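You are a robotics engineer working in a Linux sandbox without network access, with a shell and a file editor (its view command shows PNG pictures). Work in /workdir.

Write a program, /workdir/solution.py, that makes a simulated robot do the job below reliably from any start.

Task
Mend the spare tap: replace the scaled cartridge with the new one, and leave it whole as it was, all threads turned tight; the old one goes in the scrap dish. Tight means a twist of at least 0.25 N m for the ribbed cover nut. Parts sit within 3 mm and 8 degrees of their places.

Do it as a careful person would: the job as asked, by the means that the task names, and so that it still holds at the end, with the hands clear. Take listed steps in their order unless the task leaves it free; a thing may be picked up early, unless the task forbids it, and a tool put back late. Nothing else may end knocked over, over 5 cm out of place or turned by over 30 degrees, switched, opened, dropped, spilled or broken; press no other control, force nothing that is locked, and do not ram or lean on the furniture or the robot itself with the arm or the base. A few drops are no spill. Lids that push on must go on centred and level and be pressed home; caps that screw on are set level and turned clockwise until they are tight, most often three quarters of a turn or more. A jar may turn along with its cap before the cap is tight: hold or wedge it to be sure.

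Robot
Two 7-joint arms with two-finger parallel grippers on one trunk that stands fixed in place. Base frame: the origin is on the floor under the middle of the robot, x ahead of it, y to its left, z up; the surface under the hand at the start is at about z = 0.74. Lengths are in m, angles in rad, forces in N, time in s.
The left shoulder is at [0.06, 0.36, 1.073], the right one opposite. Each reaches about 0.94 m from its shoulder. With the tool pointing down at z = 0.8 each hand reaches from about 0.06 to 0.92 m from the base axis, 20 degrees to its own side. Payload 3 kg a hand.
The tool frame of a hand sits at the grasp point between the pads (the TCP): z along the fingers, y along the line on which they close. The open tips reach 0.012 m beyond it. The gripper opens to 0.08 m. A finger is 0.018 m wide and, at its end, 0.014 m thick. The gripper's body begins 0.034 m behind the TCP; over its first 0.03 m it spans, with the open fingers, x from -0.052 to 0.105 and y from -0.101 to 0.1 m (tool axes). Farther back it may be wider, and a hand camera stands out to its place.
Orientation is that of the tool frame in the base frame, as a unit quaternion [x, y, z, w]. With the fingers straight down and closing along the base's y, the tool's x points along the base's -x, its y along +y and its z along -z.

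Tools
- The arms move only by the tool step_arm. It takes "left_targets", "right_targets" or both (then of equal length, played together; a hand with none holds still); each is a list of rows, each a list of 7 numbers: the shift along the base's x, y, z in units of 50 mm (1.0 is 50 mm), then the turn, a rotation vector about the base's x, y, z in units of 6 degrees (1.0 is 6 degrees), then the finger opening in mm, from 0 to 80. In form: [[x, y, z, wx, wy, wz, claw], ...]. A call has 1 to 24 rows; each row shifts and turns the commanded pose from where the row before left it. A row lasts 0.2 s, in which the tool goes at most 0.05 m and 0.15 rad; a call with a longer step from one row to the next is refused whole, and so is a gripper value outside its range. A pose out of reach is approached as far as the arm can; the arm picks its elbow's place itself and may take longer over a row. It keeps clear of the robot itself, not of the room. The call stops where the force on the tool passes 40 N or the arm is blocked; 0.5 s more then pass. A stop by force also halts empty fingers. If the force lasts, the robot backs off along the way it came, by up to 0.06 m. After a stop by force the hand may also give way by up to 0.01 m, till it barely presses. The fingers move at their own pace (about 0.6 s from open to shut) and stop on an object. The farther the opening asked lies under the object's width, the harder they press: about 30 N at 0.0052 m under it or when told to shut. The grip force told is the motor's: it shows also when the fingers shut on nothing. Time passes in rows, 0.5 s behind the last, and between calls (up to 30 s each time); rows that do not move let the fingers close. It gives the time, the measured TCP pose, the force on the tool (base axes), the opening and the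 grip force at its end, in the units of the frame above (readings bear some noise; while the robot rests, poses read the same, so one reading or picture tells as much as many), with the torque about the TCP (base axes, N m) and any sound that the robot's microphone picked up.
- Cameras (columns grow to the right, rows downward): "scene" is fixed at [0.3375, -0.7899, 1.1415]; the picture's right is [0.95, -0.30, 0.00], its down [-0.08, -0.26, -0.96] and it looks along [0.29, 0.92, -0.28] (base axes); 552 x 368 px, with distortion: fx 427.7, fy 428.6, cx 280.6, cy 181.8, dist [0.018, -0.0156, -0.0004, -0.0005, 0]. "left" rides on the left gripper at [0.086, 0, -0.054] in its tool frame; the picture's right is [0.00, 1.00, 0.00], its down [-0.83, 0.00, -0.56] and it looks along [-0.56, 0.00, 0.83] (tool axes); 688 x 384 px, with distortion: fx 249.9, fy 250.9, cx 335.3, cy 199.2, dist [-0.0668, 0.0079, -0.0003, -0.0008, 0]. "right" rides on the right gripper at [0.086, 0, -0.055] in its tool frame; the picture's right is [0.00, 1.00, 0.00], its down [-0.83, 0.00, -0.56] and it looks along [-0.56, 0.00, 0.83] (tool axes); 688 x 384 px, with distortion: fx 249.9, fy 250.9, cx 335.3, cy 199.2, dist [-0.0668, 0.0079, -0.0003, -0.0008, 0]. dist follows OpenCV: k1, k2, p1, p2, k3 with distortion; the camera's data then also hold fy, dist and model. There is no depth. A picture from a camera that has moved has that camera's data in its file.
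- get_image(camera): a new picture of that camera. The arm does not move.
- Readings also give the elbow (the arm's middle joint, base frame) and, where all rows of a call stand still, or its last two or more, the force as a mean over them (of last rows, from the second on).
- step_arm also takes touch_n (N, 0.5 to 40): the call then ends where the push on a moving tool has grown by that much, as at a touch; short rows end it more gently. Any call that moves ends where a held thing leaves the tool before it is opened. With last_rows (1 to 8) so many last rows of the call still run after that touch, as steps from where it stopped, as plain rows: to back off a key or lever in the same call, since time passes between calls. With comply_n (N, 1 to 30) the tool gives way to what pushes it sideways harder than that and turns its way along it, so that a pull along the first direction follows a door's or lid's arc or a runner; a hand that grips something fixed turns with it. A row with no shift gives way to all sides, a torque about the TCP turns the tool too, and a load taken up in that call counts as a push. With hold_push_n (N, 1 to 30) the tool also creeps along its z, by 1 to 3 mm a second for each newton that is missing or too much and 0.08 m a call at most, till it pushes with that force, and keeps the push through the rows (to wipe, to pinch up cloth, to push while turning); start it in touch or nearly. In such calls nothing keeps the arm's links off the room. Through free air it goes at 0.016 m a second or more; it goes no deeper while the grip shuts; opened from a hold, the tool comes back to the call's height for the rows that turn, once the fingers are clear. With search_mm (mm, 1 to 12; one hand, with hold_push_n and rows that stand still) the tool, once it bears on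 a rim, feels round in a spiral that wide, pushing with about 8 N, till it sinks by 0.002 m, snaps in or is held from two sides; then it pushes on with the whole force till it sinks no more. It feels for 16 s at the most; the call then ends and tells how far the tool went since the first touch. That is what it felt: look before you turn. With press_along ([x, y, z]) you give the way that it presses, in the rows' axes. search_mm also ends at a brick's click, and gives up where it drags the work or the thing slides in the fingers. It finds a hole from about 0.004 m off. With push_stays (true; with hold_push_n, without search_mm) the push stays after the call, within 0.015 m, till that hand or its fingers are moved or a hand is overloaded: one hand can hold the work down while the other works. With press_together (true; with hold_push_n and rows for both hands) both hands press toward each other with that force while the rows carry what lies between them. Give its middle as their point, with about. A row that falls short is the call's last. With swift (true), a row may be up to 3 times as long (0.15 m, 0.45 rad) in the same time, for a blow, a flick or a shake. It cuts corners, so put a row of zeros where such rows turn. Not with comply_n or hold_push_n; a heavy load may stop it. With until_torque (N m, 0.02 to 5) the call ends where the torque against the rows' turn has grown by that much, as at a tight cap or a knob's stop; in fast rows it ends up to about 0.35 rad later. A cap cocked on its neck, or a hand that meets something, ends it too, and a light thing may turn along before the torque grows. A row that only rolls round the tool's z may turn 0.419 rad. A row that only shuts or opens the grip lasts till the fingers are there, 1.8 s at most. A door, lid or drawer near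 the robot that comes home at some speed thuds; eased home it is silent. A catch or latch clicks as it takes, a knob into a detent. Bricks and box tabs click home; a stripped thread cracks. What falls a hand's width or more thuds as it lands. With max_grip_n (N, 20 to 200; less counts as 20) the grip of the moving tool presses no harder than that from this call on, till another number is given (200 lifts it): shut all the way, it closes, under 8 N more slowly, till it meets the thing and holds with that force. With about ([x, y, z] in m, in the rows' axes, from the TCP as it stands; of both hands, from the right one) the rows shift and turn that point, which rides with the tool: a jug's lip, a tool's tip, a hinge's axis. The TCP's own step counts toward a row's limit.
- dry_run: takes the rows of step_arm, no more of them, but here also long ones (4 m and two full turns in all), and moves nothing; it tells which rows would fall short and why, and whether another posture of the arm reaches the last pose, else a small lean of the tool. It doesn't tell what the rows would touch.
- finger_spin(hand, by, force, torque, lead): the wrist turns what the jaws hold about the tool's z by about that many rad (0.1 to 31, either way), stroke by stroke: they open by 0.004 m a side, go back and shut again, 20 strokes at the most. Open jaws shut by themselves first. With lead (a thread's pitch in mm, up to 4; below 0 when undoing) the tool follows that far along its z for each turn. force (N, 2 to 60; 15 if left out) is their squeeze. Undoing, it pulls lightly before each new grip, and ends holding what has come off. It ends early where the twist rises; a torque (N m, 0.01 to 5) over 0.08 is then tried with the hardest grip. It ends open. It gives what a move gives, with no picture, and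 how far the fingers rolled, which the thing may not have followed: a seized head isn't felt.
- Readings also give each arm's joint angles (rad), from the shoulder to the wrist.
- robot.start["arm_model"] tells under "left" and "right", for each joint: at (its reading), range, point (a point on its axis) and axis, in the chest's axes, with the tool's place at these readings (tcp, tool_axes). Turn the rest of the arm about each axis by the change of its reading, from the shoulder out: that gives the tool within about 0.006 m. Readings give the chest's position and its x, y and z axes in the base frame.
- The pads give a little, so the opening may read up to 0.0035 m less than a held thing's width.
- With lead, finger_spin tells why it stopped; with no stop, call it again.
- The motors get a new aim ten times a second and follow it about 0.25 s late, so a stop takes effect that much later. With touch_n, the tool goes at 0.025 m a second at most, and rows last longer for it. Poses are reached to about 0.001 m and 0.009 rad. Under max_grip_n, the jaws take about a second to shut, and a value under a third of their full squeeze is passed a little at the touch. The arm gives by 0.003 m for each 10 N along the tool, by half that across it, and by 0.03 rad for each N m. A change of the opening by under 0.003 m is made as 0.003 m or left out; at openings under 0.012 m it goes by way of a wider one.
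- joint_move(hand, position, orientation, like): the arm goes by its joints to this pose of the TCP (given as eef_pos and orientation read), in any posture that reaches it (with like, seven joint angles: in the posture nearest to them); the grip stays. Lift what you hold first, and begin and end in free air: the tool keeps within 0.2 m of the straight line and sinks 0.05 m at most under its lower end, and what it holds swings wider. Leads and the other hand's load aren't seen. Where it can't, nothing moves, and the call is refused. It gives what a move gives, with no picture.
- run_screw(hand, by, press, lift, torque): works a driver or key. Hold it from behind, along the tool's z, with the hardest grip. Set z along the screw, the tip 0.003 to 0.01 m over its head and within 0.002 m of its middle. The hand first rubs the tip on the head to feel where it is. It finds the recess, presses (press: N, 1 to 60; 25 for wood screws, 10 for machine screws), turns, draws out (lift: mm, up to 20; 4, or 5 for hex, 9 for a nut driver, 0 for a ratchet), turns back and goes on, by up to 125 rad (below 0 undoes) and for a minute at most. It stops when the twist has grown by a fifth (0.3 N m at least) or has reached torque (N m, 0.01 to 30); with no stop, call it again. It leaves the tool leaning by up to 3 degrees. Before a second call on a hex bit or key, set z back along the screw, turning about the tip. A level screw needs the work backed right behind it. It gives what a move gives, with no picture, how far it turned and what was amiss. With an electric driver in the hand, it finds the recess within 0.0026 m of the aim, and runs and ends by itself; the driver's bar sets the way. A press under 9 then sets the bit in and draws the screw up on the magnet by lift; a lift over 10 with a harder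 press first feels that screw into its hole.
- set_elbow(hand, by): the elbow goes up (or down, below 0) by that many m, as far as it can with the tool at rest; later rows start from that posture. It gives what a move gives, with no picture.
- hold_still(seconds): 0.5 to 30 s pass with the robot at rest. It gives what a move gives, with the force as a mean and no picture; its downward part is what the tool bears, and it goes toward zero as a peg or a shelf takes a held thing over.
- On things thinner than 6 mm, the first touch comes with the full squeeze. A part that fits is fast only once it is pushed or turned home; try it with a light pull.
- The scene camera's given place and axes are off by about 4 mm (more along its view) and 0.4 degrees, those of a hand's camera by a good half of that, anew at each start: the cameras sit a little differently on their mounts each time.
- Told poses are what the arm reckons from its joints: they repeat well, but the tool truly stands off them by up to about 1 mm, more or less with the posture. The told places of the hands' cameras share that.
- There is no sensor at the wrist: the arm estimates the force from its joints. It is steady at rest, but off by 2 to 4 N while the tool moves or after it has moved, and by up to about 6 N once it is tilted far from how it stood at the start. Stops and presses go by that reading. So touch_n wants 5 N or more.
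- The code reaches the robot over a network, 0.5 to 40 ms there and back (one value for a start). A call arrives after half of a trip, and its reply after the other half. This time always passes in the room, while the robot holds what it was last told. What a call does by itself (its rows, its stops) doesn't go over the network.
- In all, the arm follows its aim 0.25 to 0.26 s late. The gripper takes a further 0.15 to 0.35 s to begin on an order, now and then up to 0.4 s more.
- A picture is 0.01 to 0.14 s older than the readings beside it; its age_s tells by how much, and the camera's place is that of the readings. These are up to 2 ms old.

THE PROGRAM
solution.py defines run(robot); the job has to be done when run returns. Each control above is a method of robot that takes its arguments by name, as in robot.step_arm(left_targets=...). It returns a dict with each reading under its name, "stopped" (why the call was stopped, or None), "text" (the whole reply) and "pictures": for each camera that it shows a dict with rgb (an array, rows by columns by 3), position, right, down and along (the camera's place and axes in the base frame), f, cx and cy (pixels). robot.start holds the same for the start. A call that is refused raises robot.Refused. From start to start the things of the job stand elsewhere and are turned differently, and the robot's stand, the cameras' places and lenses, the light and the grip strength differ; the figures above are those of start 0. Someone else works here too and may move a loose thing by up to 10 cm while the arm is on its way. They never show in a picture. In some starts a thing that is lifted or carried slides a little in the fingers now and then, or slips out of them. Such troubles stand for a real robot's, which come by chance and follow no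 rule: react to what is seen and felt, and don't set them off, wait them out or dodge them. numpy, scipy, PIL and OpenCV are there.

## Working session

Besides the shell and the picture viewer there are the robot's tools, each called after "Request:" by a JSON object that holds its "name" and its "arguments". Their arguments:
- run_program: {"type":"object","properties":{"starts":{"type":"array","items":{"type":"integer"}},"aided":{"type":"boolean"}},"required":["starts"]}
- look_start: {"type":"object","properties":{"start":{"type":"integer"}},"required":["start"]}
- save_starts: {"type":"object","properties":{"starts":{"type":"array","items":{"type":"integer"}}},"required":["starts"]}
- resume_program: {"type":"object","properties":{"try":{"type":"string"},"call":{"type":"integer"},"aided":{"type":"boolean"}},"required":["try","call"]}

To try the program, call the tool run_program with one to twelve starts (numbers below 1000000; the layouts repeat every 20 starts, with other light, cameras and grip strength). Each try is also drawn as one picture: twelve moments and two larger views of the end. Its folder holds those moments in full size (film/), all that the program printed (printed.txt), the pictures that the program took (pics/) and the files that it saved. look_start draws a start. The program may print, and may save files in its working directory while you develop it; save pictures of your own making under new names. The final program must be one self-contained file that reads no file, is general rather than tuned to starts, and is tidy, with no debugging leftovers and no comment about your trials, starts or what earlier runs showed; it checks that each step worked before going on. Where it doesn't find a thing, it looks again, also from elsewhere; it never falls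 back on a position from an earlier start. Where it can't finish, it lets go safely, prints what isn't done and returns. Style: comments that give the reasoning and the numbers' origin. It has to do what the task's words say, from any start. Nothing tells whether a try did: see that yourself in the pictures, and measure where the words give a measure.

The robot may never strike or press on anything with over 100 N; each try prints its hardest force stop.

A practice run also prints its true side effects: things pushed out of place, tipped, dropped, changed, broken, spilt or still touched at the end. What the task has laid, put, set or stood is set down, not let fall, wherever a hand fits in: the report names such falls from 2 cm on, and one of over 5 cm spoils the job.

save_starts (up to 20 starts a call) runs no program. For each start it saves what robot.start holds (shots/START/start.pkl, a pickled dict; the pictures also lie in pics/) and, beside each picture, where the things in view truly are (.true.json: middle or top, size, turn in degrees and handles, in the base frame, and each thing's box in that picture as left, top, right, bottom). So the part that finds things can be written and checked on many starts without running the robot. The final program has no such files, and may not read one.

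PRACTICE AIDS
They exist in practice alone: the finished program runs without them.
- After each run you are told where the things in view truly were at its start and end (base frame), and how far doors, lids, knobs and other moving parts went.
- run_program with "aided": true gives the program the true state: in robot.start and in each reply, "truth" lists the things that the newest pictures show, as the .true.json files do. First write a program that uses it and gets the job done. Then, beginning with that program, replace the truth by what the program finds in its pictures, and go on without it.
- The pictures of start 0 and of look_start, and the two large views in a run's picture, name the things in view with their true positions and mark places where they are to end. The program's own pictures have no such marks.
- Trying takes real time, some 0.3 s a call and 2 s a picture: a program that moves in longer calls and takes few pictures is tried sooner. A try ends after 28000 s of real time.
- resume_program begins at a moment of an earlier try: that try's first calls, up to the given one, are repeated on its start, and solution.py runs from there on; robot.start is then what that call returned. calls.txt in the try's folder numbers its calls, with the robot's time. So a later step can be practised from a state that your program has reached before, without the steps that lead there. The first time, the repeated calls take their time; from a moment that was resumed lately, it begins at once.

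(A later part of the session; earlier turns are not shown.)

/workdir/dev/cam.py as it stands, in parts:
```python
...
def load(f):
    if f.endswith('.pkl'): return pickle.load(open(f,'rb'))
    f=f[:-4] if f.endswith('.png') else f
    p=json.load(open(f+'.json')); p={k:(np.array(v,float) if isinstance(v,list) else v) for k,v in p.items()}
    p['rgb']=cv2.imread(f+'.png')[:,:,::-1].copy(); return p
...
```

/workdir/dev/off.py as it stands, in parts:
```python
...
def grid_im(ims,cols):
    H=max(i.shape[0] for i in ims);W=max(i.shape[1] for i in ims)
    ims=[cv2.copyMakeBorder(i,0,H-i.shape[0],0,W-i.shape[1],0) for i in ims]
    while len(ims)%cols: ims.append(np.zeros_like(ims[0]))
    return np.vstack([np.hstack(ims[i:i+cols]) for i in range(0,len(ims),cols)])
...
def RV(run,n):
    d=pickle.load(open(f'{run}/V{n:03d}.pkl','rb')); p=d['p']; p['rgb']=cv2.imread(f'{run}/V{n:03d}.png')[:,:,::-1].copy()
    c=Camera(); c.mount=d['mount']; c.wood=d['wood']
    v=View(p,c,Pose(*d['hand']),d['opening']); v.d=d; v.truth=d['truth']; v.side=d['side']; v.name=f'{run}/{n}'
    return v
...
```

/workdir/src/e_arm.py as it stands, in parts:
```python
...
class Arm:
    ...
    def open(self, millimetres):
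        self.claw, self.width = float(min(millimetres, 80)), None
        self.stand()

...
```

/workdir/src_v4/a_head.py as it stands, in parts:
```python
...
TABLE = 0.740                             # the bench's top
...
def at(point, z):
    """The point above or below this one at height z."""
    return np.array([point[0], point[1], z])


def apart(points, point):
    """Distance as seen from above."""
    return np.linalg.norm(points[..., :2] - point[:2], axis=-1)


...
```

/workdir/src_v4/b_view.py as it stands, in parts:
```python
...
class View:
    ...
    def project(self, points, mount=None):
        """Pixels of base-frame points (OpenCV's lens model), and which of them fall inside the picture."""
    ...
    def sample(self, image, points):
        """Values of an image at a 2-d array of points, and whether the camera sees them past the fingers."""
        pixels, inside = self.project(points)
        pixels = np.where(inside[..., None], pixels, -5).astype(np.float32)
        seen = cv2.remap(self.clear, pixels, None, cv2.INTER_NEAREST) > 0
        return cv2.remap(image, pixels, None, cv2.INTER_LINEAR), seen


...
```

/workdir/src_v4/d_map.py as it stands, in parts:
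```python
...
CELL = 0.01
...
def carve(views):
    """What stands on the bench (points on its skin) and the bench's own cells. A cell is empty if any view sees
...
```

View /workdir/v/a.png

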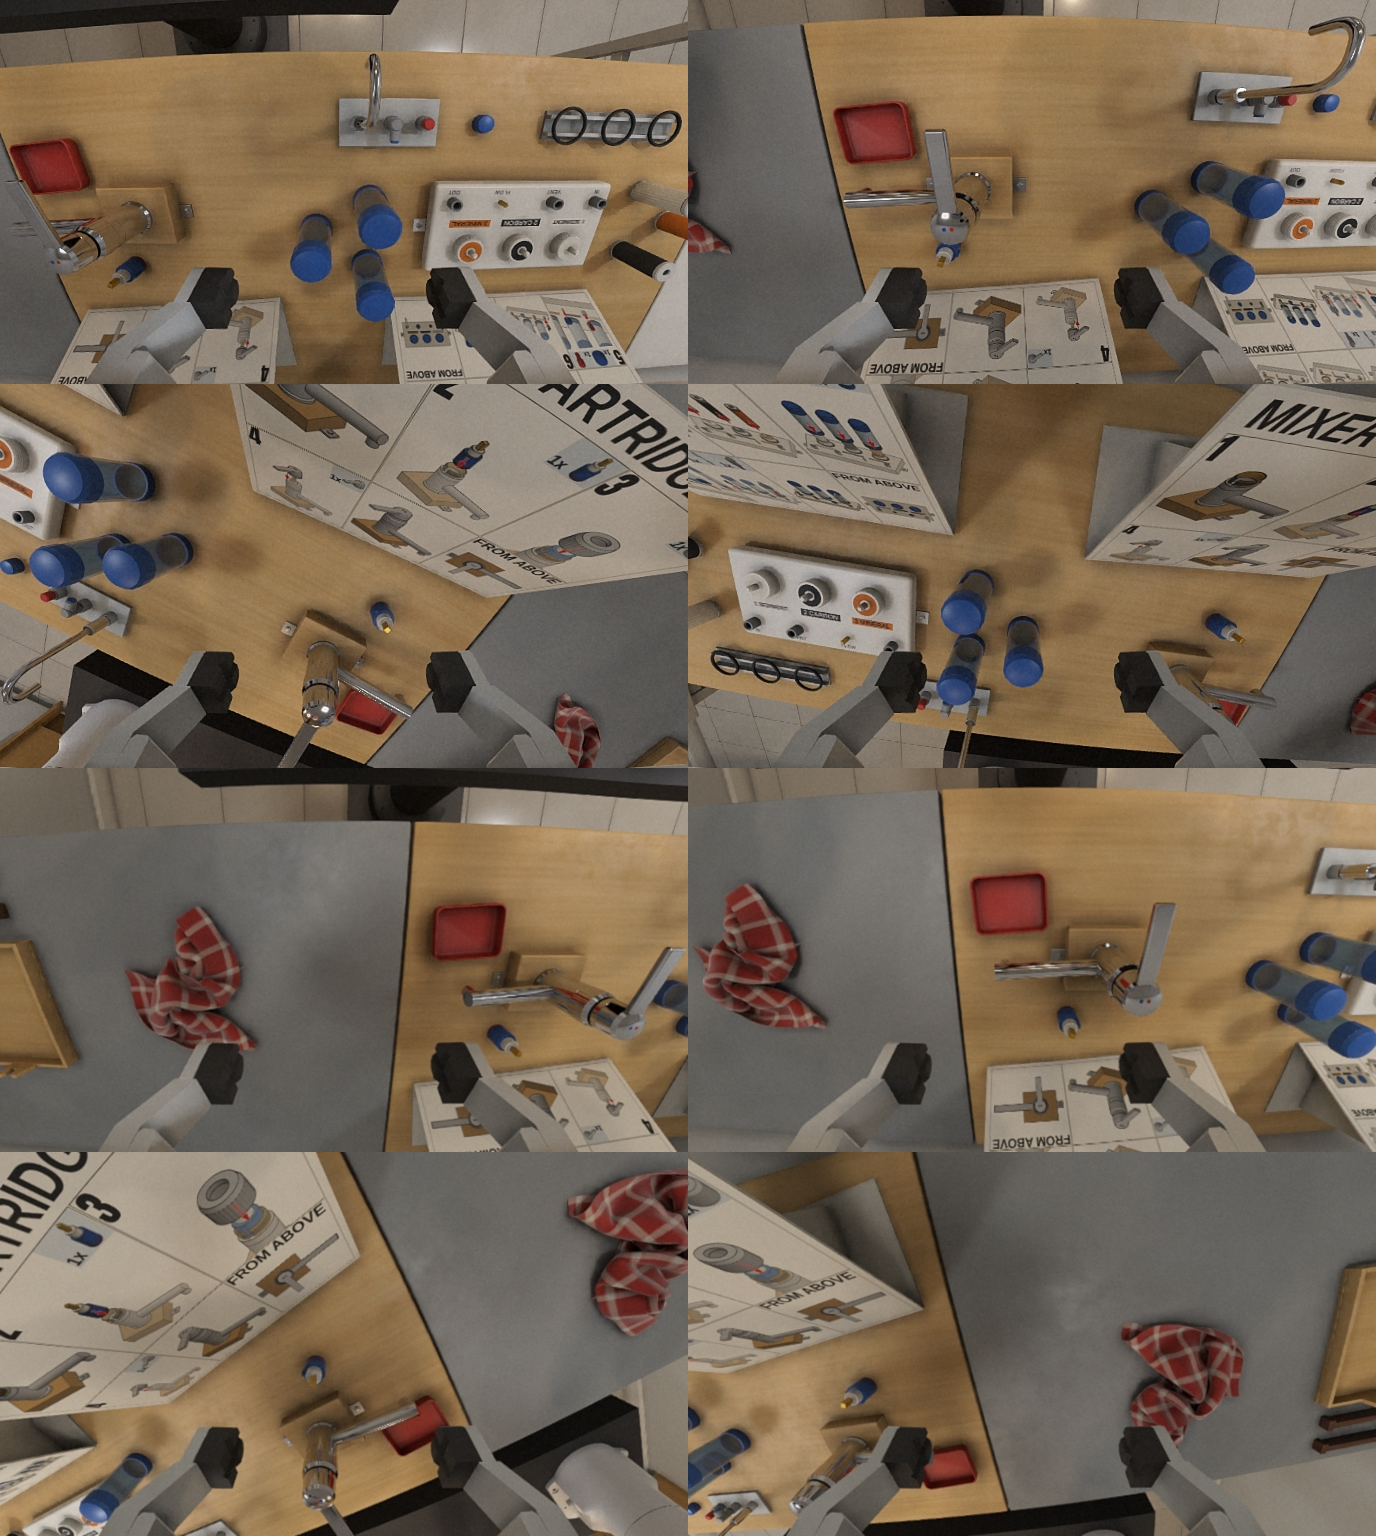

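```bash
cd /workdir && ls runs | awk -F_ '{print $1}' | uniq -c | tr '\n' ' '; echo; ls runs/*/V007.pkl | wc -l; ls runs/*/V007.pkl | sed 's/.*start//; s/\/.*//' | sort -n | uniq | tr '\n' ' '; ls shots | tr '\n' ' '; python3 - <<'EOF'
import json,glob
for s in range(20):
    for f in glob.glob(f'/workdir/shots/{s}/pics/*scene.true.json'):
        d=json.load(open(f)); th=d['things'] if isinstance(d,dict) else d
        for t in th:
            if 'spout' in t['name']: print(s,{k:v for k,v in t.items() if k!='box'})
EOF
```

```text
      1 002       1 003       1 004       1 005       1 006       1 007       1 008       1 009      10 010       1 011       1 012       1 013      12 014       1 015       1 016       1 017       1 018       1 019       1 020       1 021       1 022       6 023       1 024       1 025       1 026       1 027       1 028       1 029       6 030       6 031       1 032       1 033       1 034       1 035       6 036       8 037      12 038      12 039       8 040       4 041       8 042      10 043      10 044      10 045       1 046       1 047 
100
41 42 43 44 45 46 47 48 49 50 51 52 53 54 60 61 62 63 65 66 67 68 69 70 71 72 73 74 75 76 77 78 79 80 81 82 83 84 85 86 87 88 89 90 91 92 93 94 95 96 97 98 99 100 101 102 103 104 105 106 107 108 110 111 112 113 114 115 226 0 1 10 11 12 13 14 15 16 17 18 19 2 3 4 5 6 7 8 9 0 {'name': 'swan-neck spout', 'centre': [0.45, 0.286, 0.833], 'size': [0.019, 0.07, 0.171], 'yaw': -90.0, 'tilt': 2, 'foot_top_z': [0.746, 0.919]}
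1 {'name': 'swan-neck spout', 'centre': [0.3, 0.436, 0.833], 'size': [0.019, 0.07, 0.171], 'yaw': -90.0, 'tilt': 2, 'foot_top_z': [0.746, 0.919]}
2 {'name': 'swan-neck spout', 'centre': [0.3, 0.436, 0.833], 'size': [0.019, 0.07, 0.171], 'yaw': -90.0, 'tilt': 2, 'foot_top_z': [0.746, 0.919]}
3 {'name': 'swan-neck spout', 'centre': [0.3, 0.286, 0.833], 'size': [0.019, 0.07, 0.171], 'yaw': -90.0, 'tilt': 2, 'foot_top_z': [0.746, 0.919]}
6 {'name': 'swan-neck spout', 'centre': [0.3, 0.436, 0.833], 'size': [0.019, 0.07, 0.171], 'yaw': -90.0, 'tilt': 2, 'foot_top_z': [0.746, 0.919]}
9 {'name': 'swan-neck spout', 'centre': [0.3, 0.436, 0.833], 'size': [0.019, 0.07, 0.171], 'yaw': -90.0, 'tilt': 2, 'foot_top_z': [0.746, 0.919]}
10 {'name': 'swan-neck spout', 'centre': [0.35, 0.386, 0.833], 'size': [0.019, 0.07, 0.171], 'yaw': -90.0, 'tilt': 2, 'foot_top_z': [0.746, 0.919]}
11 {'name': 'swan-neck spout', 'centre': [0.45, 0.486, 0.833], 'size': [0.019, 0.07, 0.171], 'yaw': -90.0, 'tilt': 2, 'foot_top_z': [0.746, 0.919]}
12 {'name': 'swan-neck spout', 'centre': [0.35, 0.286, 0.833], 'size': [0.019, 0.07, 0.171], 'yaw': -90.0, 'tilt': 2, 'foot_top_z': [0.746, 0.919]}
13 {'name': 'swan-neck spout', 'centre': [0.3, 0.386, 0.833], 'size': [0.019, 0.07, 0.171], 'yaw': -90.0, 'tilt': 2, 'foot_top_z': [0.746, 0.919]}
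14 {'name': 'swan-neck spout', 'centre': [0.35, 0.236, 0.833], 'size': [0.019, 0.07, 0.171], 'yaw': -90.0, 'tilt': 2, 'foot_top_z': [0.746, 0.919]}
15 {'name': 'swan-neck spout', 'centre': [0.35, 0.286, 0.833], 'size': [0.019, 0.07, 0.171], 'yaw': -90.0, 'tilt': 2, 'foot_top_z': [0.746, 0.919]}
16 {'name': 'swan-neck spout', 'centre': [0.3, 0.386, 0.833], 'size': [0.019, 0.07, 0.171], 'yaw': -90.0, 'tilt': 2, 'foot_top_z': [0.746, 0.919]}
18 {'name': 'swan-neck spout', 'centre': [0.4, 0.386, 0.833], 'size': [0.019, 0.07, 0.171], 'yaw': -90.0, 'tilt': 2, 'foot_top_z': [0.746, 0.919]}
```

```bash
cd /workdir && cat > dev/sp.py <<'EOF'
exec(open('/workdir/dev/off.py').read())
TRUE={}
for s in range(20):
    for f in glob.glob(f'/workdir/shots/{s}/pics/*.true.json'):
        d=json.load(open(f)); th=d['things'] if isinstance(d,dict) else d
        for t in th:
            if 'centre' in t: TRUE.setdefault(s,{})[(t['name'],tuple(t['centre']))]=t
def things(s): return list(TRUE[s%20].values())
def spout(s):
    t=[t for t in things(s) if 'spout' in t['name']]
    return np.array(t[0]['centre']) if t else None
RUNS=[]
for f in sorted(glob.glob('/workdir/runs/*/V007.pkl')):
    run=os.path.dirname(f)
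    if int(os.path.basename(run)[:3])>=36: RUNS.append((run,int(run.split('start')[1])))
def survey(run): return [RV(run,n) for n in range(8)]
EOF
python3 - <<'EOF'
exec(open('/workdir/dev/sp.py').read())
for s in range(20):
    tap=[t for t in things(s) if 'nut' in t['name']]
    st=[t for t in things(s) if 'stand' in t['name']]
    print(s, spout(s), tap and tap[0]['centre'], st and (st[0]['centre'],st[0]['size']))
print(len(RUNS), sorted(set(s%20 for _,s in RUNS)))
for run,s in RUNS[::6]:
    print(run,[round(v.d['hand'][1][2],2) for v in survey(run)])
print(sorted(set(t['name'] for s in range(20) for t in things(s))))
EOF
nproc
```

```text
0 [0.45  0.286 0.833] [0.618, -0.076, 0.852] ([0.478, 0.334, 0.752], [0.15, 0.07, 0.024])
1 [0.3   0.436 0.833] [0.468, 0.074, 0.852] []
2 [0.3   0.436 0.833] [0.468, 0.074, 0.852] []
3 [0.3   0.286 0.833] [0.468, -0.076, 0.852] []
4 None [0.468, -0.026, 0.852] []
5 None [0.518, -0.026, 0.852] []
6 [0.3   0.436 0.833] [0.468, 0.074, 0.852] []
7 None [0.468, -0.126, 0.852] []
8 None [0.468, 0.024, 0.852] []
9 [0.3   0.436 0.833] [0.468, 0.074, 0.852] []
10 [0.35  0.386 0.833] [0.518, 0.024, 0.852] []
11 [0.45  0.486 0.833] [0.618, 0.124, 0.852] []
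12 [0.35  0.286 0.833] [0.518, -0.076, 0.852] ([0.378, 0.334, 0.752], [0.15, 0.07, 0.024])
13 [0.3   0.386 0.833] [0.468, 0.024, 0.852] []
14 [0.35  0.236 0.833] [0.518, -0.126, 0.852] []
15 [0.35  0.286 0.833] [0.518, -0.076, 0.852] ([0.378, 0.334, 0.752], [0.15, 0.07, 0.024])
16 [0.3   0.386 0.833] [0.468, 0.024, 0.852] []
17 None [0.468, -0.126, 0.852] []
18 [0.4   0.386 0.833] [0.568, 0.024, 0.852] []
19 None [0.468, 0.024, 0.852] []
59 [0, 1, 2, 3, 4, 5, 6, 7, 8, 9, 10, 11, 12, 13, 14, 15, 16, 17, 18, 19]
/workdir/runs/036_start67 [np.float64(1.06), np.float64(1.06), np.float64(1.06), np.float64(1.06), np.float64(1.06), np.float64(1.06), np.float64(1.06), np.float64(1.06)]
/workdir/runs/037_start73 [np.float64(1.06), np.float64(1.06), np.float64(1.06), np.float64(1.06), np.float64(1.06), np.float64(1.06), np.float64(1.06), np.float64(1.06)]
/workdir/runs/037_start79 [np.float64(1.06), np.float64(1.06), np.float64(1.06), np.float64(1.06), np.float64(1.06), np.float64(1.06), np.float64(1.06), np.float64(1.06)]
/workdir/runs/038_start85 [np.float64(1.06), np.float64(1.06), np.float64(1.06), np.float64(1.06), np.float64(1.06), np.float64(1.06), np.float64(1.06), np.float64(1.06)]
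/workdir/runs/038_start91 [np.float64(1.06), np.float64(1.06), np.float64(1.06), np.float64(1.06), np.float64(1.06), np.float64(1.06), np.float64(1.06), np.float64(1.06)]
/workdir/runs/039_start85 [np.float64(1.06), np.float64(1.06), np.float64(1.06), np.float64(1.06), np.float64(1.06), np.float64(1.06), np.float64(1.06), np.float64(1.06)]
/workdir/runs/039_start98 [np.float64(1.06), np.float64(1.06), np.float64(1.06), np.float64(1.06), np.float64(1.06), np.float64(1.06), np.float64(1.06), np.float64(1.06)]
/workdir/runs/040_start106 [np.float64(1.06), np.float64(1.06), np.float64(1.06), np.float64(1.06), np.float64(1.06), np.float64(1.06), np.float64(1.06), np.float64(1.06)]
/workdir/runs/041_start104 [np.float64(1.06), np.float64(1.06), np.float64(1.06), np.float64(1.06), np.float64(1.06), np.float64(1.06), np.float64(1.06), np.float64(1.06)]
/workdir/runs/042_start112 [np.float64(1.06), np.float64(1.06), np.float64(1.06), np.float64(1.06), np.float64(1.06), np.float64(1.06), np.float64(1.06), np.float64(1.06)]
['filter housing', 'fitting stand', 'flow knob', 'inlet elbow', 'leaflet', 'new cartridge', 'red tea towel', 'ribbed cover nut', 'scrap dish', 'swan-neck spout', 'tap handle', 'vent stopper']
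2
```

```bash
cd /workdir && cat >> dev/sp.py <<'EOF'
def spout(s): return np.array([t for t in things(s) if 'nut' in t['name']][0]['centre'])*(1,1,0)+(-0.168,0.362,0.833)
def tube(s):
    c=spout(s); x0=c[0]+0.026; r=0.028; zc=0.919-0.005-r
    P=[(x0,c[1],z) for z in np.arange(0.77,zc,0.005)]
    P+=[(x0-r+r*np.cos(a),c[1],zc+r*np.sin(a)) for a in np.linspace(0,np.pi,18)]
    return np.array(P)
def streaks(v,size=13):
    k=cv2.getStructuringElement(cv2.MORPH_ELLIPSE,(size,size))
    L=np.ascontiguousarray(v.light)
    return cv2.morphologyEx(L,cv2.MORPH_CLOSE,k)-cv2.morphologyEx(L,cv2.MORPH_OPEN,k)
EOF
python3 - <<'EOF'
exec(open('/workdir/dev/sp.py').read())
rows=[]
for run,s in [RUNS[k] for k in (0,7,15,30,58)]:
    ims=[];ev=[]
    for v in survey(run):
        T=tube(s); uv,ins=v.project(T)
        if ins.mean()<0.5: continue
        c=uv[ins].mean(0); M=np.float32([[1,0,100-c[0]],[0,1,75-c[1]]])
        im=bgr(v); 
        for q in uv[::3]: cv2.circle(im,(int(q[0]),int(q[1])),1,(0,255,0),-1)
        ims.append(cv2.warpAffine(im,M,(200,150)))
        e=cv2.applyColorMap(np.uint8(np.clip(streaks(v),0,1)*255),cv2.COLORMAP_TURBO)
        ev.append(cv2.warpAffine(e,M,(200,150)))
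    while len(ims)<6: ims.append(np.zeros((150,200,3),np.uint8)); ev.append(ims[-1])
    rows+= [np.hstack(ims[:6]),np.hstack(ev[:6])]
cv2.imwrite('v/a.png',np.vstack(rows))
EOF
```

```text
(no output)
```

View /workdir/v/a.png

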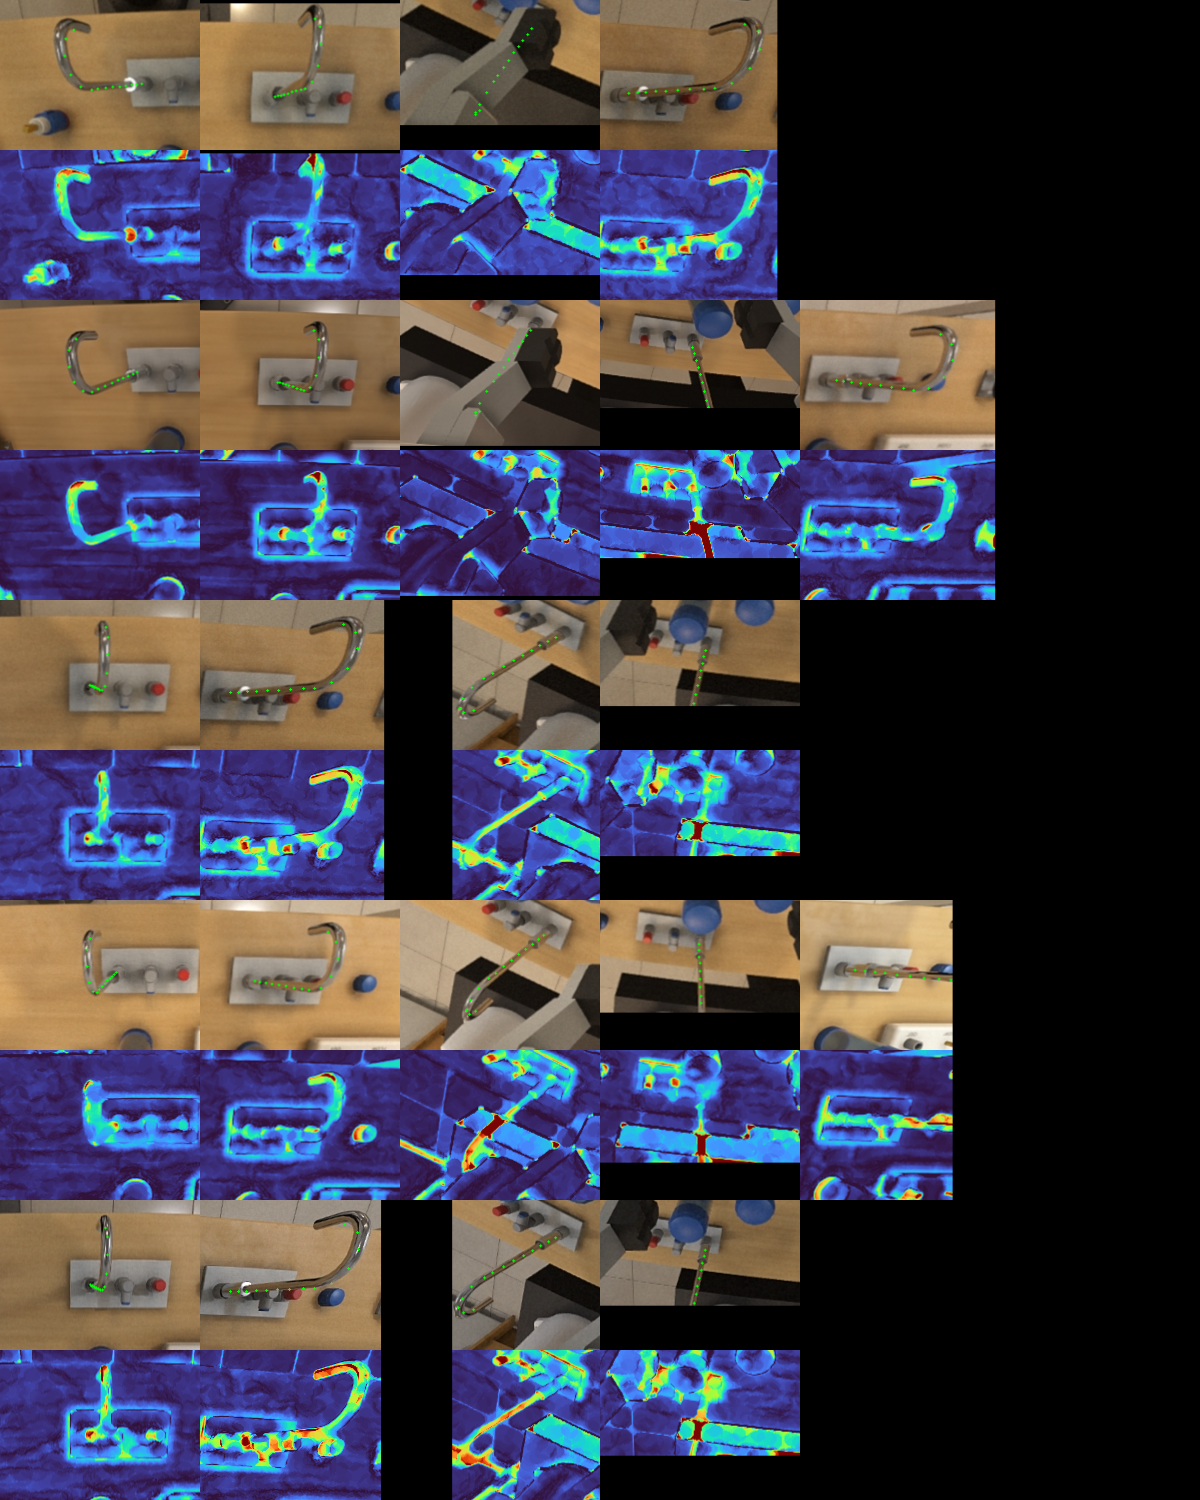

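```bash
cd /workdir && cat > /tmp/t1.py <<'EOF'
exec(open('/workdir/dev/sp.py').read())
xs, ys, zs = np.arange(0.1, 1.0, CELL), np.arange(-0.6, 0.6, CELL), np.arange(TABLE + 0.003, 1.02, CELL)
cells = np.stack(np.meshgrid(xs, ys, zs, indexing='ij'), -1)
out={}
for run,s in RUNS:
    vs=survey(run); skin,bench=carve(vs)
    d=dict(skin=skin,bench=bench,s=s)
    for size,dil in ((13,7),(13,9),(17,9)):
        least=np.full(cells.shape[:3],9.,np.float32); looks=np.zeros(cells.shape[:3],np.int8)
        for v in vs:
            e=cv2.dilate(streaks(v,size),cv2.getStructuringElement(cv2.MORPH_ELLIPSE,(dil,dil)))
            val,seen=v.sample(e,cells.reshape(len(xs)*len(ys),-1,3))
            least=np.minimum(least,np.where(seen,val,9).reshape(least.shape)); looks+=seen.reshape(least.shape)
        d[size,dil]=least.astype(np.float16); d['looks']=looks
    out[run]=d
pickle.dump(out,open('/tmp/sp.pkl','wb'))
EOF
time python3 /tmp/t1.py; cat > /tmp/t2.py <<'EOF'
exec(open('/workdir/dev/sp.py').read())
xs, ys, zs = np.arange(0.1, 1.0, CELL), np.arange(-0.6, 0.6, CELL), np.arange(TABLE + 0.003, 1.02, CELL)
cells = np.stack(np.meshgrid(xs, ys, zs, indexing='ij'), -1)
out=pickle.load(open('/tmp/sp.pkl','rb'))
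ijk=lambda P: tuple(np.round((P-cells[0,0,0])/CELL).astype(int).T)
for key in ((13,7),(13,9),(17,9)):
  for thr in (0.2,0.25,0.3):
    for ml in (2,3):
      rec=[];fp=[]
      for run,d in out.items():
        T=tube(d['s']); w=(d[key]>thr)&(d['looks']>=ml)
        onb=np.zeros(cells.shape[:2],bool); onb[ijk(d['bench'])[:2]]=True
        w&=ndimage.binary_dilation(onb,iterations=2)[...,None]
        P=cells[w]
        dist=cKDTree(np.vstack([P,d['skin']])).query(T)[0]
        rec.append(dist.max())
        far=(cKDTree(d['skin']).query(P)[0]>0.025)&(cKDTree(T).query(P)[0]>0.03)
        fp.append(far.sum())
      print(key,thr,ml,'tube gap',(np.percentile(rec,[50,90,100])*1000).round(),'fp',np.percentile(fp,[50,90,100]))
EOF
python3 /tmp/t2.py
```

```text
(13, 7) 0.2 2 tube gap [10. 17. 30.] fp [2007.  2774.4 3105. ]
(13, 7) 0.2 3 tube gap [10. 19. 46.] fp [ 825.  1386.6 1581. ]
(13, 7) 0.25 2 tube gap [12. 24. 36.] fp [1312.  1829.4 2109. ]
(13, 7) 0.25 3 tube gap [13. 26. 46.] fp [ 517.   886.8 1006. ]
(13, 7) 0.3 2 tube gap [16. 30. 43.] fp [ 938.  1341.8 1548. ]
(13, 7) 0.3 3 tube gap [16. 33. 56.] fp [330. 592. 703.]
(13, 9) 0.2 2 tube gap [ 9. 12. 17.] fp [2901.  3960.8 4371. ]
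(13, 9) 0.2 3 tube gap [ 9. 16. 32.] fp [1297.  2076.8 2451. ]
(13, 9) 0.25 2 tube gap [10. 16. 21.] fp [1977.  2679.8 3097. ]
(13, 9) 0.25 3 tube gap [10. 19. 32.] fp [ 842.  1409.8 1623. ]
(13, 9) 0.3 2 tube gap [11. 23. 29.] fp [1409.  1987.4 2293. ]
(13, 9) 0.3 3 tube gap [11. 25. 38.] fp [ 551.   949.6 1135. ]
(17, 9) 0.2 2 tube gap [ 8. 10. 16.] fp [4271.  5747.8 6618. ]
(17, 9) 0.2 3 tube gap [ 8. 13. 32.] fp [2034.  3319.2 4012. ]
(17, 9) 0.25 2 tube gap [ 9. 12. 17.] fp [3029. 4134. 4715.]
(17, 9) 0.25 3 tube gap [ 9. 16. 32.] fp [1390.  2243.8 2591. ]
(17, 9) 0.3 2 tube gap [10. 18. 25.] fp [2164.  3011.6 3552. ]
(17, 9) 0.3 3 tube gap [10. 23. 36.] fp [ 956.  1558.8 1865. ]
real	0m36.607s
user	0m36.180s
sys	0m1.096s
```

```bash
cd /workdir && cat > /tmp/t3.py <<'EOF'
exec(open('/workdir/dev/sp.py').read())
xs, ys, zs = np.arange(0.1, 1.0, CELL), np.arange(-0.6, 0.6, CELL), np.arange(TABLE + 0.003, 1.02, CELL)
cells = np.stack(np.meshgrid(xs, ys, zs, indexing='ij'), -1)
out=pickle.load(open('/tmp/sp.pkl','rb'))
ijk=lambda P: tuple(np.round((P-cells[0,0,0])/CELL).astype(int).T)
def heights(d):
    H=np.zeros(cells.shape[:2],int); i,j,k=ijk(d['skin']); np.maximum.at(H,(i,j),k+1); return H
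def pic(H): return cv2.resize(cv2.applyColorMap(np.uint8(np.clip(H/26,0,1)*255),cv2.COLORMAP_TURBO)[5:80,30:],None,fx=3.5,fy=3.5,interpolation=0)
if __name__=='__main__':
  for key in ((13,7),(13,9),(17,9)):
    for thr in (0.15,0.2,0.25):
      rec=[];fp=[];ims=[]
      for run,d in out.items():
        T=tube(d['s']); H=heights(d); w=(d[key]>thr)&(d['looks']>=2)
        onb=np.zeros(cells.shape[:2],bool); onb[ijk(d['bench'])[:2]]=True
        w=(w&onb[...,None])|(np.arange(len(zs))<H[...,None])
        H2=np.logical_and.accumulate(w,axis=2).sum(2)
        i,j,_=ijk(T[:1]); rec.append(H2[i[0]-1:i[0]+2,j[0]-1:j[0]+2].max())
        rod=H2>ndimage.maximum_filter(H,5)+6
        rod[i[0]-3:i[0]+4,j[0]-3:j[0]+4]=False
        fp.append(rod.sum()); ims.append(np.vstack([pic(H),pic(H2)]))
      print(key,thr,'rod height',np.percentile(rec,[0,10,50,100]),'fp',np.percentile(fp,[50,90,100]))
      if key==(13,9) and thr==0.2: cv2.imwrite('v/a.png',grid_im(ims[::7][:8],4))
EOF
python3 /tmp/t3.py
```

```text
(13, 7) 0.15 rod height [ 7.   8.8 15.  18. ] fp [1. 3. 8.]
(13, 7) 0.2 rod height [ 6.  7. 12. 18.] fp [0. 1. 2.]
(13, 7) 0.25 rod height [ 6.   6.8  8.  16. ] fp [0. 0. 1.]
(13, 9) 0.15 rod height [ 8.  13.8 17.  19. ] fp [ 2.   7.2 14. ]
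(13, 9) 0.2 rod height [ 7.  8. 15. 19.] fp [0.  2.2 9. ]
(13, 9) 0.25 rod height [ 7.  7. 11. 19.] fp [0. 1. 3.]
(17, 9) 0.15 rod height [15. 17. 18. 23.] fp [12. 26. 50.]
(17, 9) 0.2 rod height [12. 16. 17. 20.] fp [ 4. 12. 25.]
(17, 9) 0.25 rod height [ 7. 11. 16. 20.] fp [ 1.  7. 14.]
```

View /workdir/v/a.png

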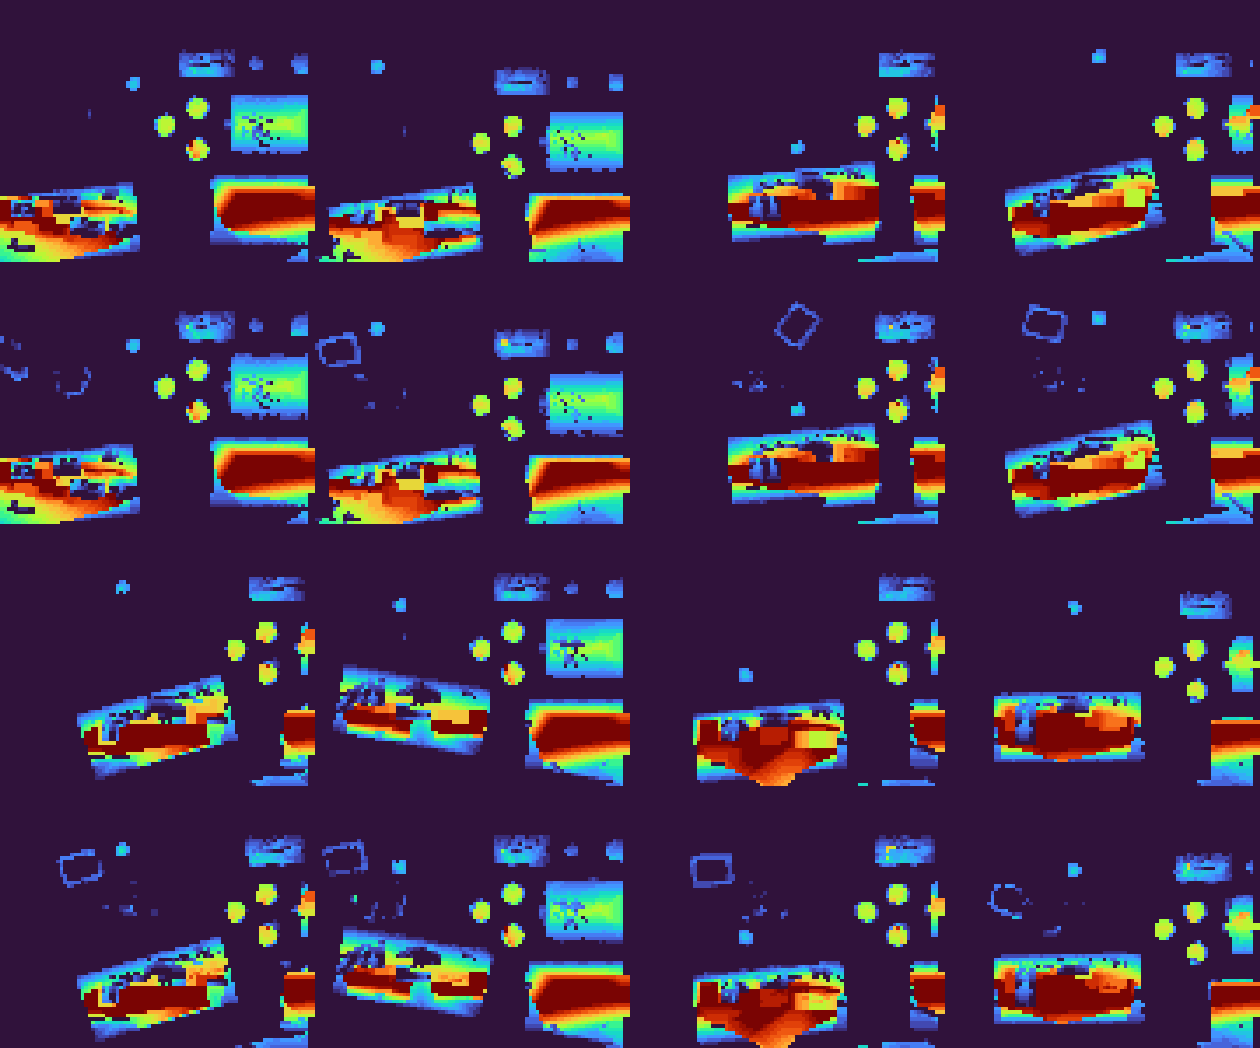

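```bash
cd /workdir && cat > /tmp/t4.py <<'EOF'
exec(open('/tmp/t3.py').read().split("if __name__")[0])
for key in ((13,9),(17,9)):
  for thr in (0.15,0.18,0.22):
    for need in (6,7,8):
      rec=[];fp=[];fq=[];n=[]
      for run,d in out.items():
        T=tube(d['s']); H=heights(d); w=(d[key]>thr)&(d['looks']>=2)
        posts=(w[...,6:15].sum(2)>=need)&(H>0)&(ndimage.maximum_filter(H,9)<11)
        near=ndimage.distance_transform_edt(~posts)<7.5 if posts.any() else posts
        w=w&near[...,None]
        w=ndimage.binary_propagation(w&posts[...,None],np.ones((3,3,3)),w)
        P=cells[w]
        rec.append(cKDTree(np.vstack([P,d['skin']])).query(T)[0].max())
        far=(cKDTree(d['skin']).query(P)[0]>0.02)&(cKDTree(T).query(P)[0]>0.03)
        loc=apart(P,T[0])<0.1
        fp.append((far&loc).sum()); fq.append((far&~loc).sum())
      print(key,thr,need,'tube gap',(np.percentile(rec,[50,90,95,100])*1000).round(),'fp near',np.percentile(fp,[50,90,100]),'elsewhere',np.percentile(fq,[50,80,90,100]))
EOF
python3 /tmp/t4.py
```

```text
(13, 9) 0.15 6 tube gap [ 8.  9. 11. 60.] fp near [ 58.  140.2 531. ] elsewhere [  0.    0.    1.2 734. ]
(13, 9) 0.15 7 tube gap [ 8.  9. 11. 60.] fp near [ 57.  140.2 531. ] elsewhere [  0.    0.    1.2 729. ]
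(13, 9) 0.15 8 tube gap [  8.   9.  13. 110.] fp near [ 55.  136.8 531. ] elsewhere [  0.    0.    0.4 340. ]
(13, 9) 0.18 6 tube gap [ 8. 11. 17. 60.] fp near [ 28.   93.4 373. ] elsewhere [  0.   0.   0. 559.]
(13, 9) 0.18 7 tube gap [  8.  11.  36. 112.] fp near [ 28.  91. 373.] elsewhere [ 0.  0.  0. 18.]
(13, 9) 0.18 8 tube gap [  8.  15. 110. 114.] fp near [ 24.  91. 346.] elsewhere [0. 0. 0. 4.]
(13, 9) 0.22 6 tube gap [  9.  44.  60. 112.] fp near [ 10.  56. 211.] elsewhere [  0.   0.   0. 121.]
(13, 9) 0.22 7 tube gap [  9.  70. 112. 114.] fp near [  8.   37.2 211. ] elsewhere [0. 0. 0. 5.]
(13, 9) 0.22 8 tube gap [  9. 112. 114. 118.] fp near [  4.   37.2 203. ] elsewhere [0. 0. 0. 0.]
(17, 9) 0.15 6 tube gap [ 8.  9.  9. 34.] fp near [113.  394.2 752. ] elsewhere [   0.    10.2  167.6 1039. ]
(17, 9) 0.15 7 tube gap [ 8.  9.  9. 60.] fp near [106.  341.6 690. ] elsewhere [   0.     1.4   24.8 1024. ]
(17, 9) 0.15 8 tube gap [ 8.  9.  9. 60.] fp near [101.  324.6 690. ] elsewhere [  0.    0.   12.4 982. ]
(17, 9) 0.18 6 tube gap [ 8.  9. 11. 34.] fp near [ 70.  274.4 563. ] elsewhere [  0.    1.   23.2 850. ]
(17, 9) 0.18 7 tube gap [ 8.  9. 11. 60.] fp near [ 64.  269.8 563. ] elsewhere [  0.    0.    3.6 820. ]
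(17, 9) 0.18 8 tube gap [ 8.  9. 11. 60.] fp near [ 63.  227.6 563. ] elsewhere [  0.   0.   2. 581.]
(17, 9) 0.22 6 tube gap [ 8. 12. 40. 60.] fp near [ 39. 133. 396.] elsewhere [  0.   0.   1. 612.]
(17, 9) 0.22 7 tube gap [ 8. 12. 40. 60.] fp near [ 37.  132.4 396. ] elsewhere [ 0.  0.  0. 25.]
(17, 9) 0.22 8 tube gap [  8.  12.  65. 112.] fp near [ 34.  118.8 395. ] elsewhere [ 0.  0.  0. 25.]
```

```bash
cd /workdir && cat > /tmp/t5.py <<'EOF'
exec(open('/tmp/t3.py').read().split("if __name__")[0])
key,thr,need=(13,9),0.15,7
res=[]
for run,d in out.items():
    T=tube(d['s']); H=heights(d); w=(d[key]>thr)&(d['looks']>=2)
    posts=(w[...,6:15].sum(2)>=need)&(H>0)&(ndimage.maximum_filter(H,9)<11)
    near=ndimage.distance_transform_edt(~posts)<7.5 if posts.any() else posts
    w=w&near[...,None]
    w=ndimage.binary_propagation(w&posts[...,None],np.ones((3,3,3)),w)
    P=cells[w]
    gap=cKDTree(np.vstack([P,d['skin']])).query(T)[0].max()
    far=(cKDTree(d['skin']).query(P)[0]>0.02)&(cKDTree(T).query(P)[0]>0.03)
    loc=apart(P,T[0])<0.1
    H2=np.maximum(H,(w*(np.arange(len(zs))+1)).max(2))
    im=pic(H2); cv2.putText(im,'%s %d %d %d'%(run[-12:],gap*1000,(far&loc).sum(),(far&~loc).sum()),(2,12),0,0.45,(255,255,255))
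    res.append((gap*5000+(far&loc).sum()+3*(far&~loc).sum(),im))
    print(run[-12:],d['s']%20,round(gap*1000),posts.sum(),(far&loc).sum(),(far&~loc).sum(),end=' | ')
res.sort(key=lambda r:-r[0])
cv2.imwrite('v/a.png',grid_im([r[1] for r in res[:8]+res[20::10]],4))
EOF
python3 /tmp/t5.py
```

```text
/036_start67 7 9 8 84 0 | /036_start68 8 8 7 22 0 | /036_start69 9 8 5 65 0 | /036_start70 10 8 4 21 0 | /036_start71 11 9 6 422 6 | /036_start72 12 9 4 20 0 | /037_start73 13 8 8 72 0 | /037_start74 14 9 4 34 0 | /037_start75 15 8 3 34 0 | /037_start76 16 8 7 94 0 | /037_start77 17 8 8 89 1 | /037_start78 18 9 3 193 0 | /037_start79 19 8 6 65 0 | /037_start80 0 8 9 385 729 | /038_start81 1 8 5 51 0 | /038_start82 2 8 6 61 0 | /038_start83 3 8 6 54 0 | /038_start84 4 10 6 58 0 | /038_start85 5 9 4 20 0 | /038_start86 6 8 8 76 0 | /038_start87 7 8 8 111 2 | /038_start88 8 8 6 46 0 | /038_start89 9 8 6 35 0 | /038_start90 10 8 5 11 0 | /038_start91 11 8 7 531 18 | /038_start92 12 34 3 16 0 | 039_start100 0 8 7 377 584 | 039_start101 1 8 5 27 0 | /039_start69 9 8 5 64 0 | /039_start81 1 8 5 49 0 | /039_start85 5 9 4 30 0 | /039_start93 13 9 4 24 0 | /039_start94 14 9 6 57 0 | /039_start95 15 9 3 40 0 | /039_start96 16 10 9 55 0 | /039_start97 17 8 8 127 0 | /039_start98 18 9 5 124 0 | /039_start99 19 8 6 50 0 | 040_start102 2 8 8 64 0 | 040_start103 3 15 2 29 0 | 040_start104 4 8 3 55 0 | 040_start105 5 9 3 25 0 | 040_start106 6 8 6 73 0 | 040_start107 7 60 0 0 0 | 040_start108 8 8 8 66 0 | 040_start110 10 8 4 27 0 | 041_start102 2 8 9 70 0 | 041_start103 3 9 2 28 0 | 041_start104 4 8 3 61 0 | 041_start110 10 8 4 40 0 | 042_start106 6 8 6 96 0 | 042_start108 8 8 8 64 0 | 042_start110 10 8 4 28 0 | 042_start111 11 8 7 480 21 | 042_start112 12 8 3 13 0 | 042_start113 13 8 8 66 0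 | 042_start114 14 10 7 72 0 | 042_start115 15 8 4 8 0 | 047_start226 6 8 9 79 0 | 
```

View /workdir/v/a.png

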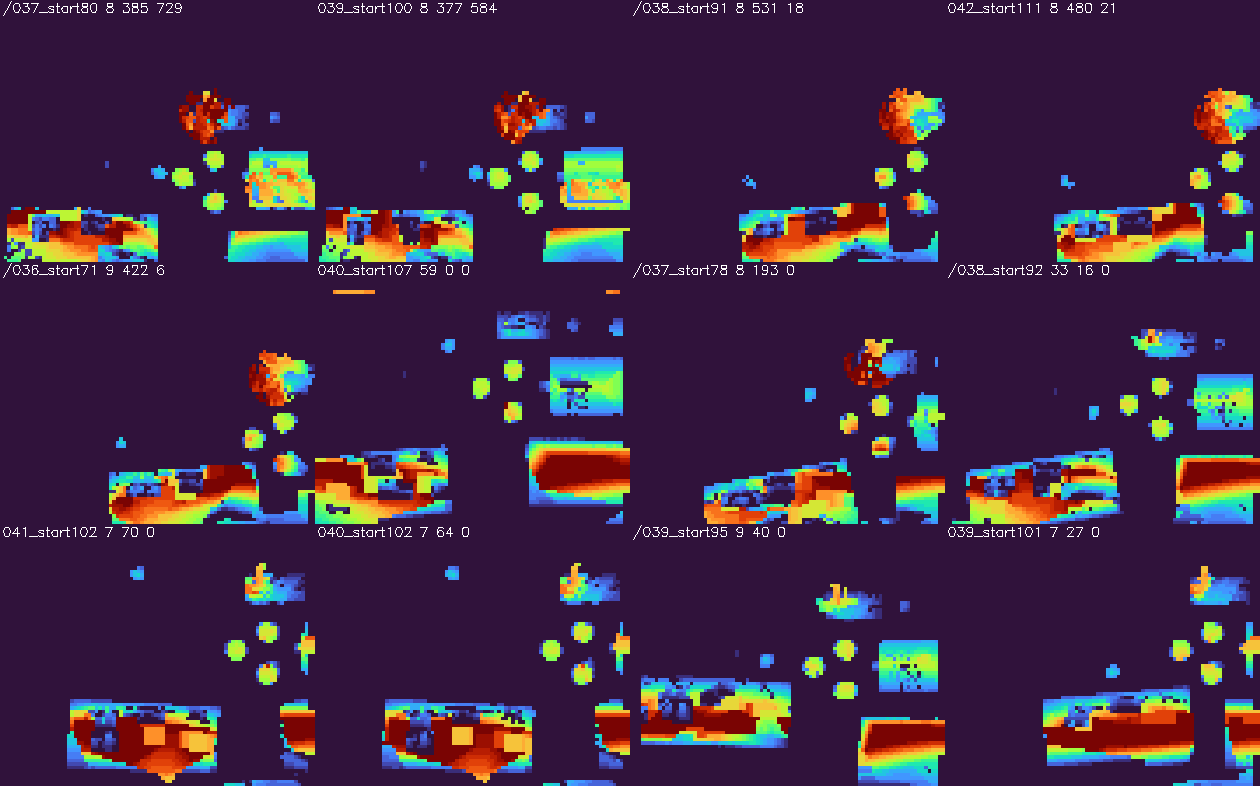

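```bash
cd /workdir && cat > /tmp/t6.py <<'EOF'
exec(open('/tmp/t3.py').read().split("if __name__")[0])
rows=[]
for name in ('040_start107','038_start92','040_start103'):
    run='/workdir/runs/'+name; d=out[run]; s=d['s']; T=tube(s); H=heights(d)
    i,j,_=ijk(T[:1]); i,j=i[0],j[0]
    w=(d[13,9]>0.15)&(d['looks']>=2)
    print(name); print(H[i-2:i+3,j-2:j+3]); print(w[i-2:i+3,j-2:j+3,6:15].sum(2)); print(d['looks'][i,j]); print(d[13,9][i-1:i+2,j-1:j+2].max((0,1)).astype(float).round(2))
    ims=[];ev=[]
    for v in survey(run):
        uv,ins=v.project(T)
        if ins.mean()<0.2: continue
        c=uv[ins].mean(0); M=np.float32([[1,0,100-c[0]],[0,1,75-c[1]]])
        im=bgr(v); 
        for q in uv[::3]: cv2.circle(im,(int(q[0]),int(q[1])),1,(0,255,0),-1)
        ims.append(cv2.warpAffine(im,M,(200,150)))
        e=cv2.applyColorMap(np.uint8(np.clip(streaks(v)*v.clear,0,1)*255),cv2.COLORMAP_TURBO)
        ev.append(cv2.warpAffine(e,M,(200,150)))
    while len(ims)<6: ims.append(np.zeros((150,200,3),np.uint8)); ev.append(ims[-1])
    rows+= [np.hstack(ims[:6]),np.hstack(ev[:6])]
cv2.imwrite('v/a.png',np.vstack(rows))
EOF
python3 /tmp/t6.py
```

```text
040_start107
[[ 3  3  2  4  4]
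 [ 4  3 13  5  4]
 [ 4  3  2  2  1]
 [ 4  6  8  9  6]
 [ 3  5  7  9  7]]
[[1 0 0 2 1]
 [7 8 9 9 7]
 [6 8 7 6 6]
 [0 0 1 0 1]
 [0 0 0 0 3]]
[6 6 6 6 6 6 4 4 4 4 3 3 3 3 3 3 3 3 3 3 2 2 2 2 2 2 2 2]
[0.34 0.33 0.28 0.28 0.43 0.43 0.73 0.46 0.43 0.39 0.5  0.41 0.45 0.49 0.49 0.33 0.27 0.1  0.04 0.26 0.41 0.57 0.58 0.21 0.04 0.05 0.05 0.18]
038_start92
[[4 4 6 2 4]
 [4 4 3 5 5]
 [5 4 7 6 2]
 [5 7 8 7 7]
 [5 7 8 8 8]]
[[1 0 0 2 0]
 [3 7 9 4 0]
 [5 7 5 1 1]
 [2 1 1 1 1]
 [0 2 3 2 2]]
[8 8 8 8 7 6 6 6 5 5 5 5 5 5 4 4 4 3 2 2 2 2 2 2 2 2 2 2]
[0.4  0.4  0.41 0.39 0.39 0.56 0.46 0.38 0.37 0.35 0.3  0.35 0.33 0.22 0.26 0.29 0.4  0.05 0.19 0.06 0.07 0.04 0.08 0.23 0.16 0.05 0.06 0.06]
040_start103
[[5 6 6 2 4]
 [4 3 7 4 4]
 [5 4 3 5 5]
 [5 8 8 6 6]
 [5 7 9 7 7]]
[[0 0 2 1 1]
 [5 4 4 7 6]
 [6 3 5 7 4]
 [0 0 0 3 2]
 [0 0 3 1 1]]
[6 6 6 5 4 4 4 4 4 4 4 3 3 3 3 3 3 2 2 2 2 2 2 2 2 2 2 2]
[0.26 0.24 0.31 0.35 0.33 0.5  0.49 0.48 0.39 0.39 0.28 0.35 0.24 0.22 0.31 0.38 0.27 0.18 0.19 0.06 0.05 0.05 0.04 0.24 0.48 0.28 0.57 0.33]
```

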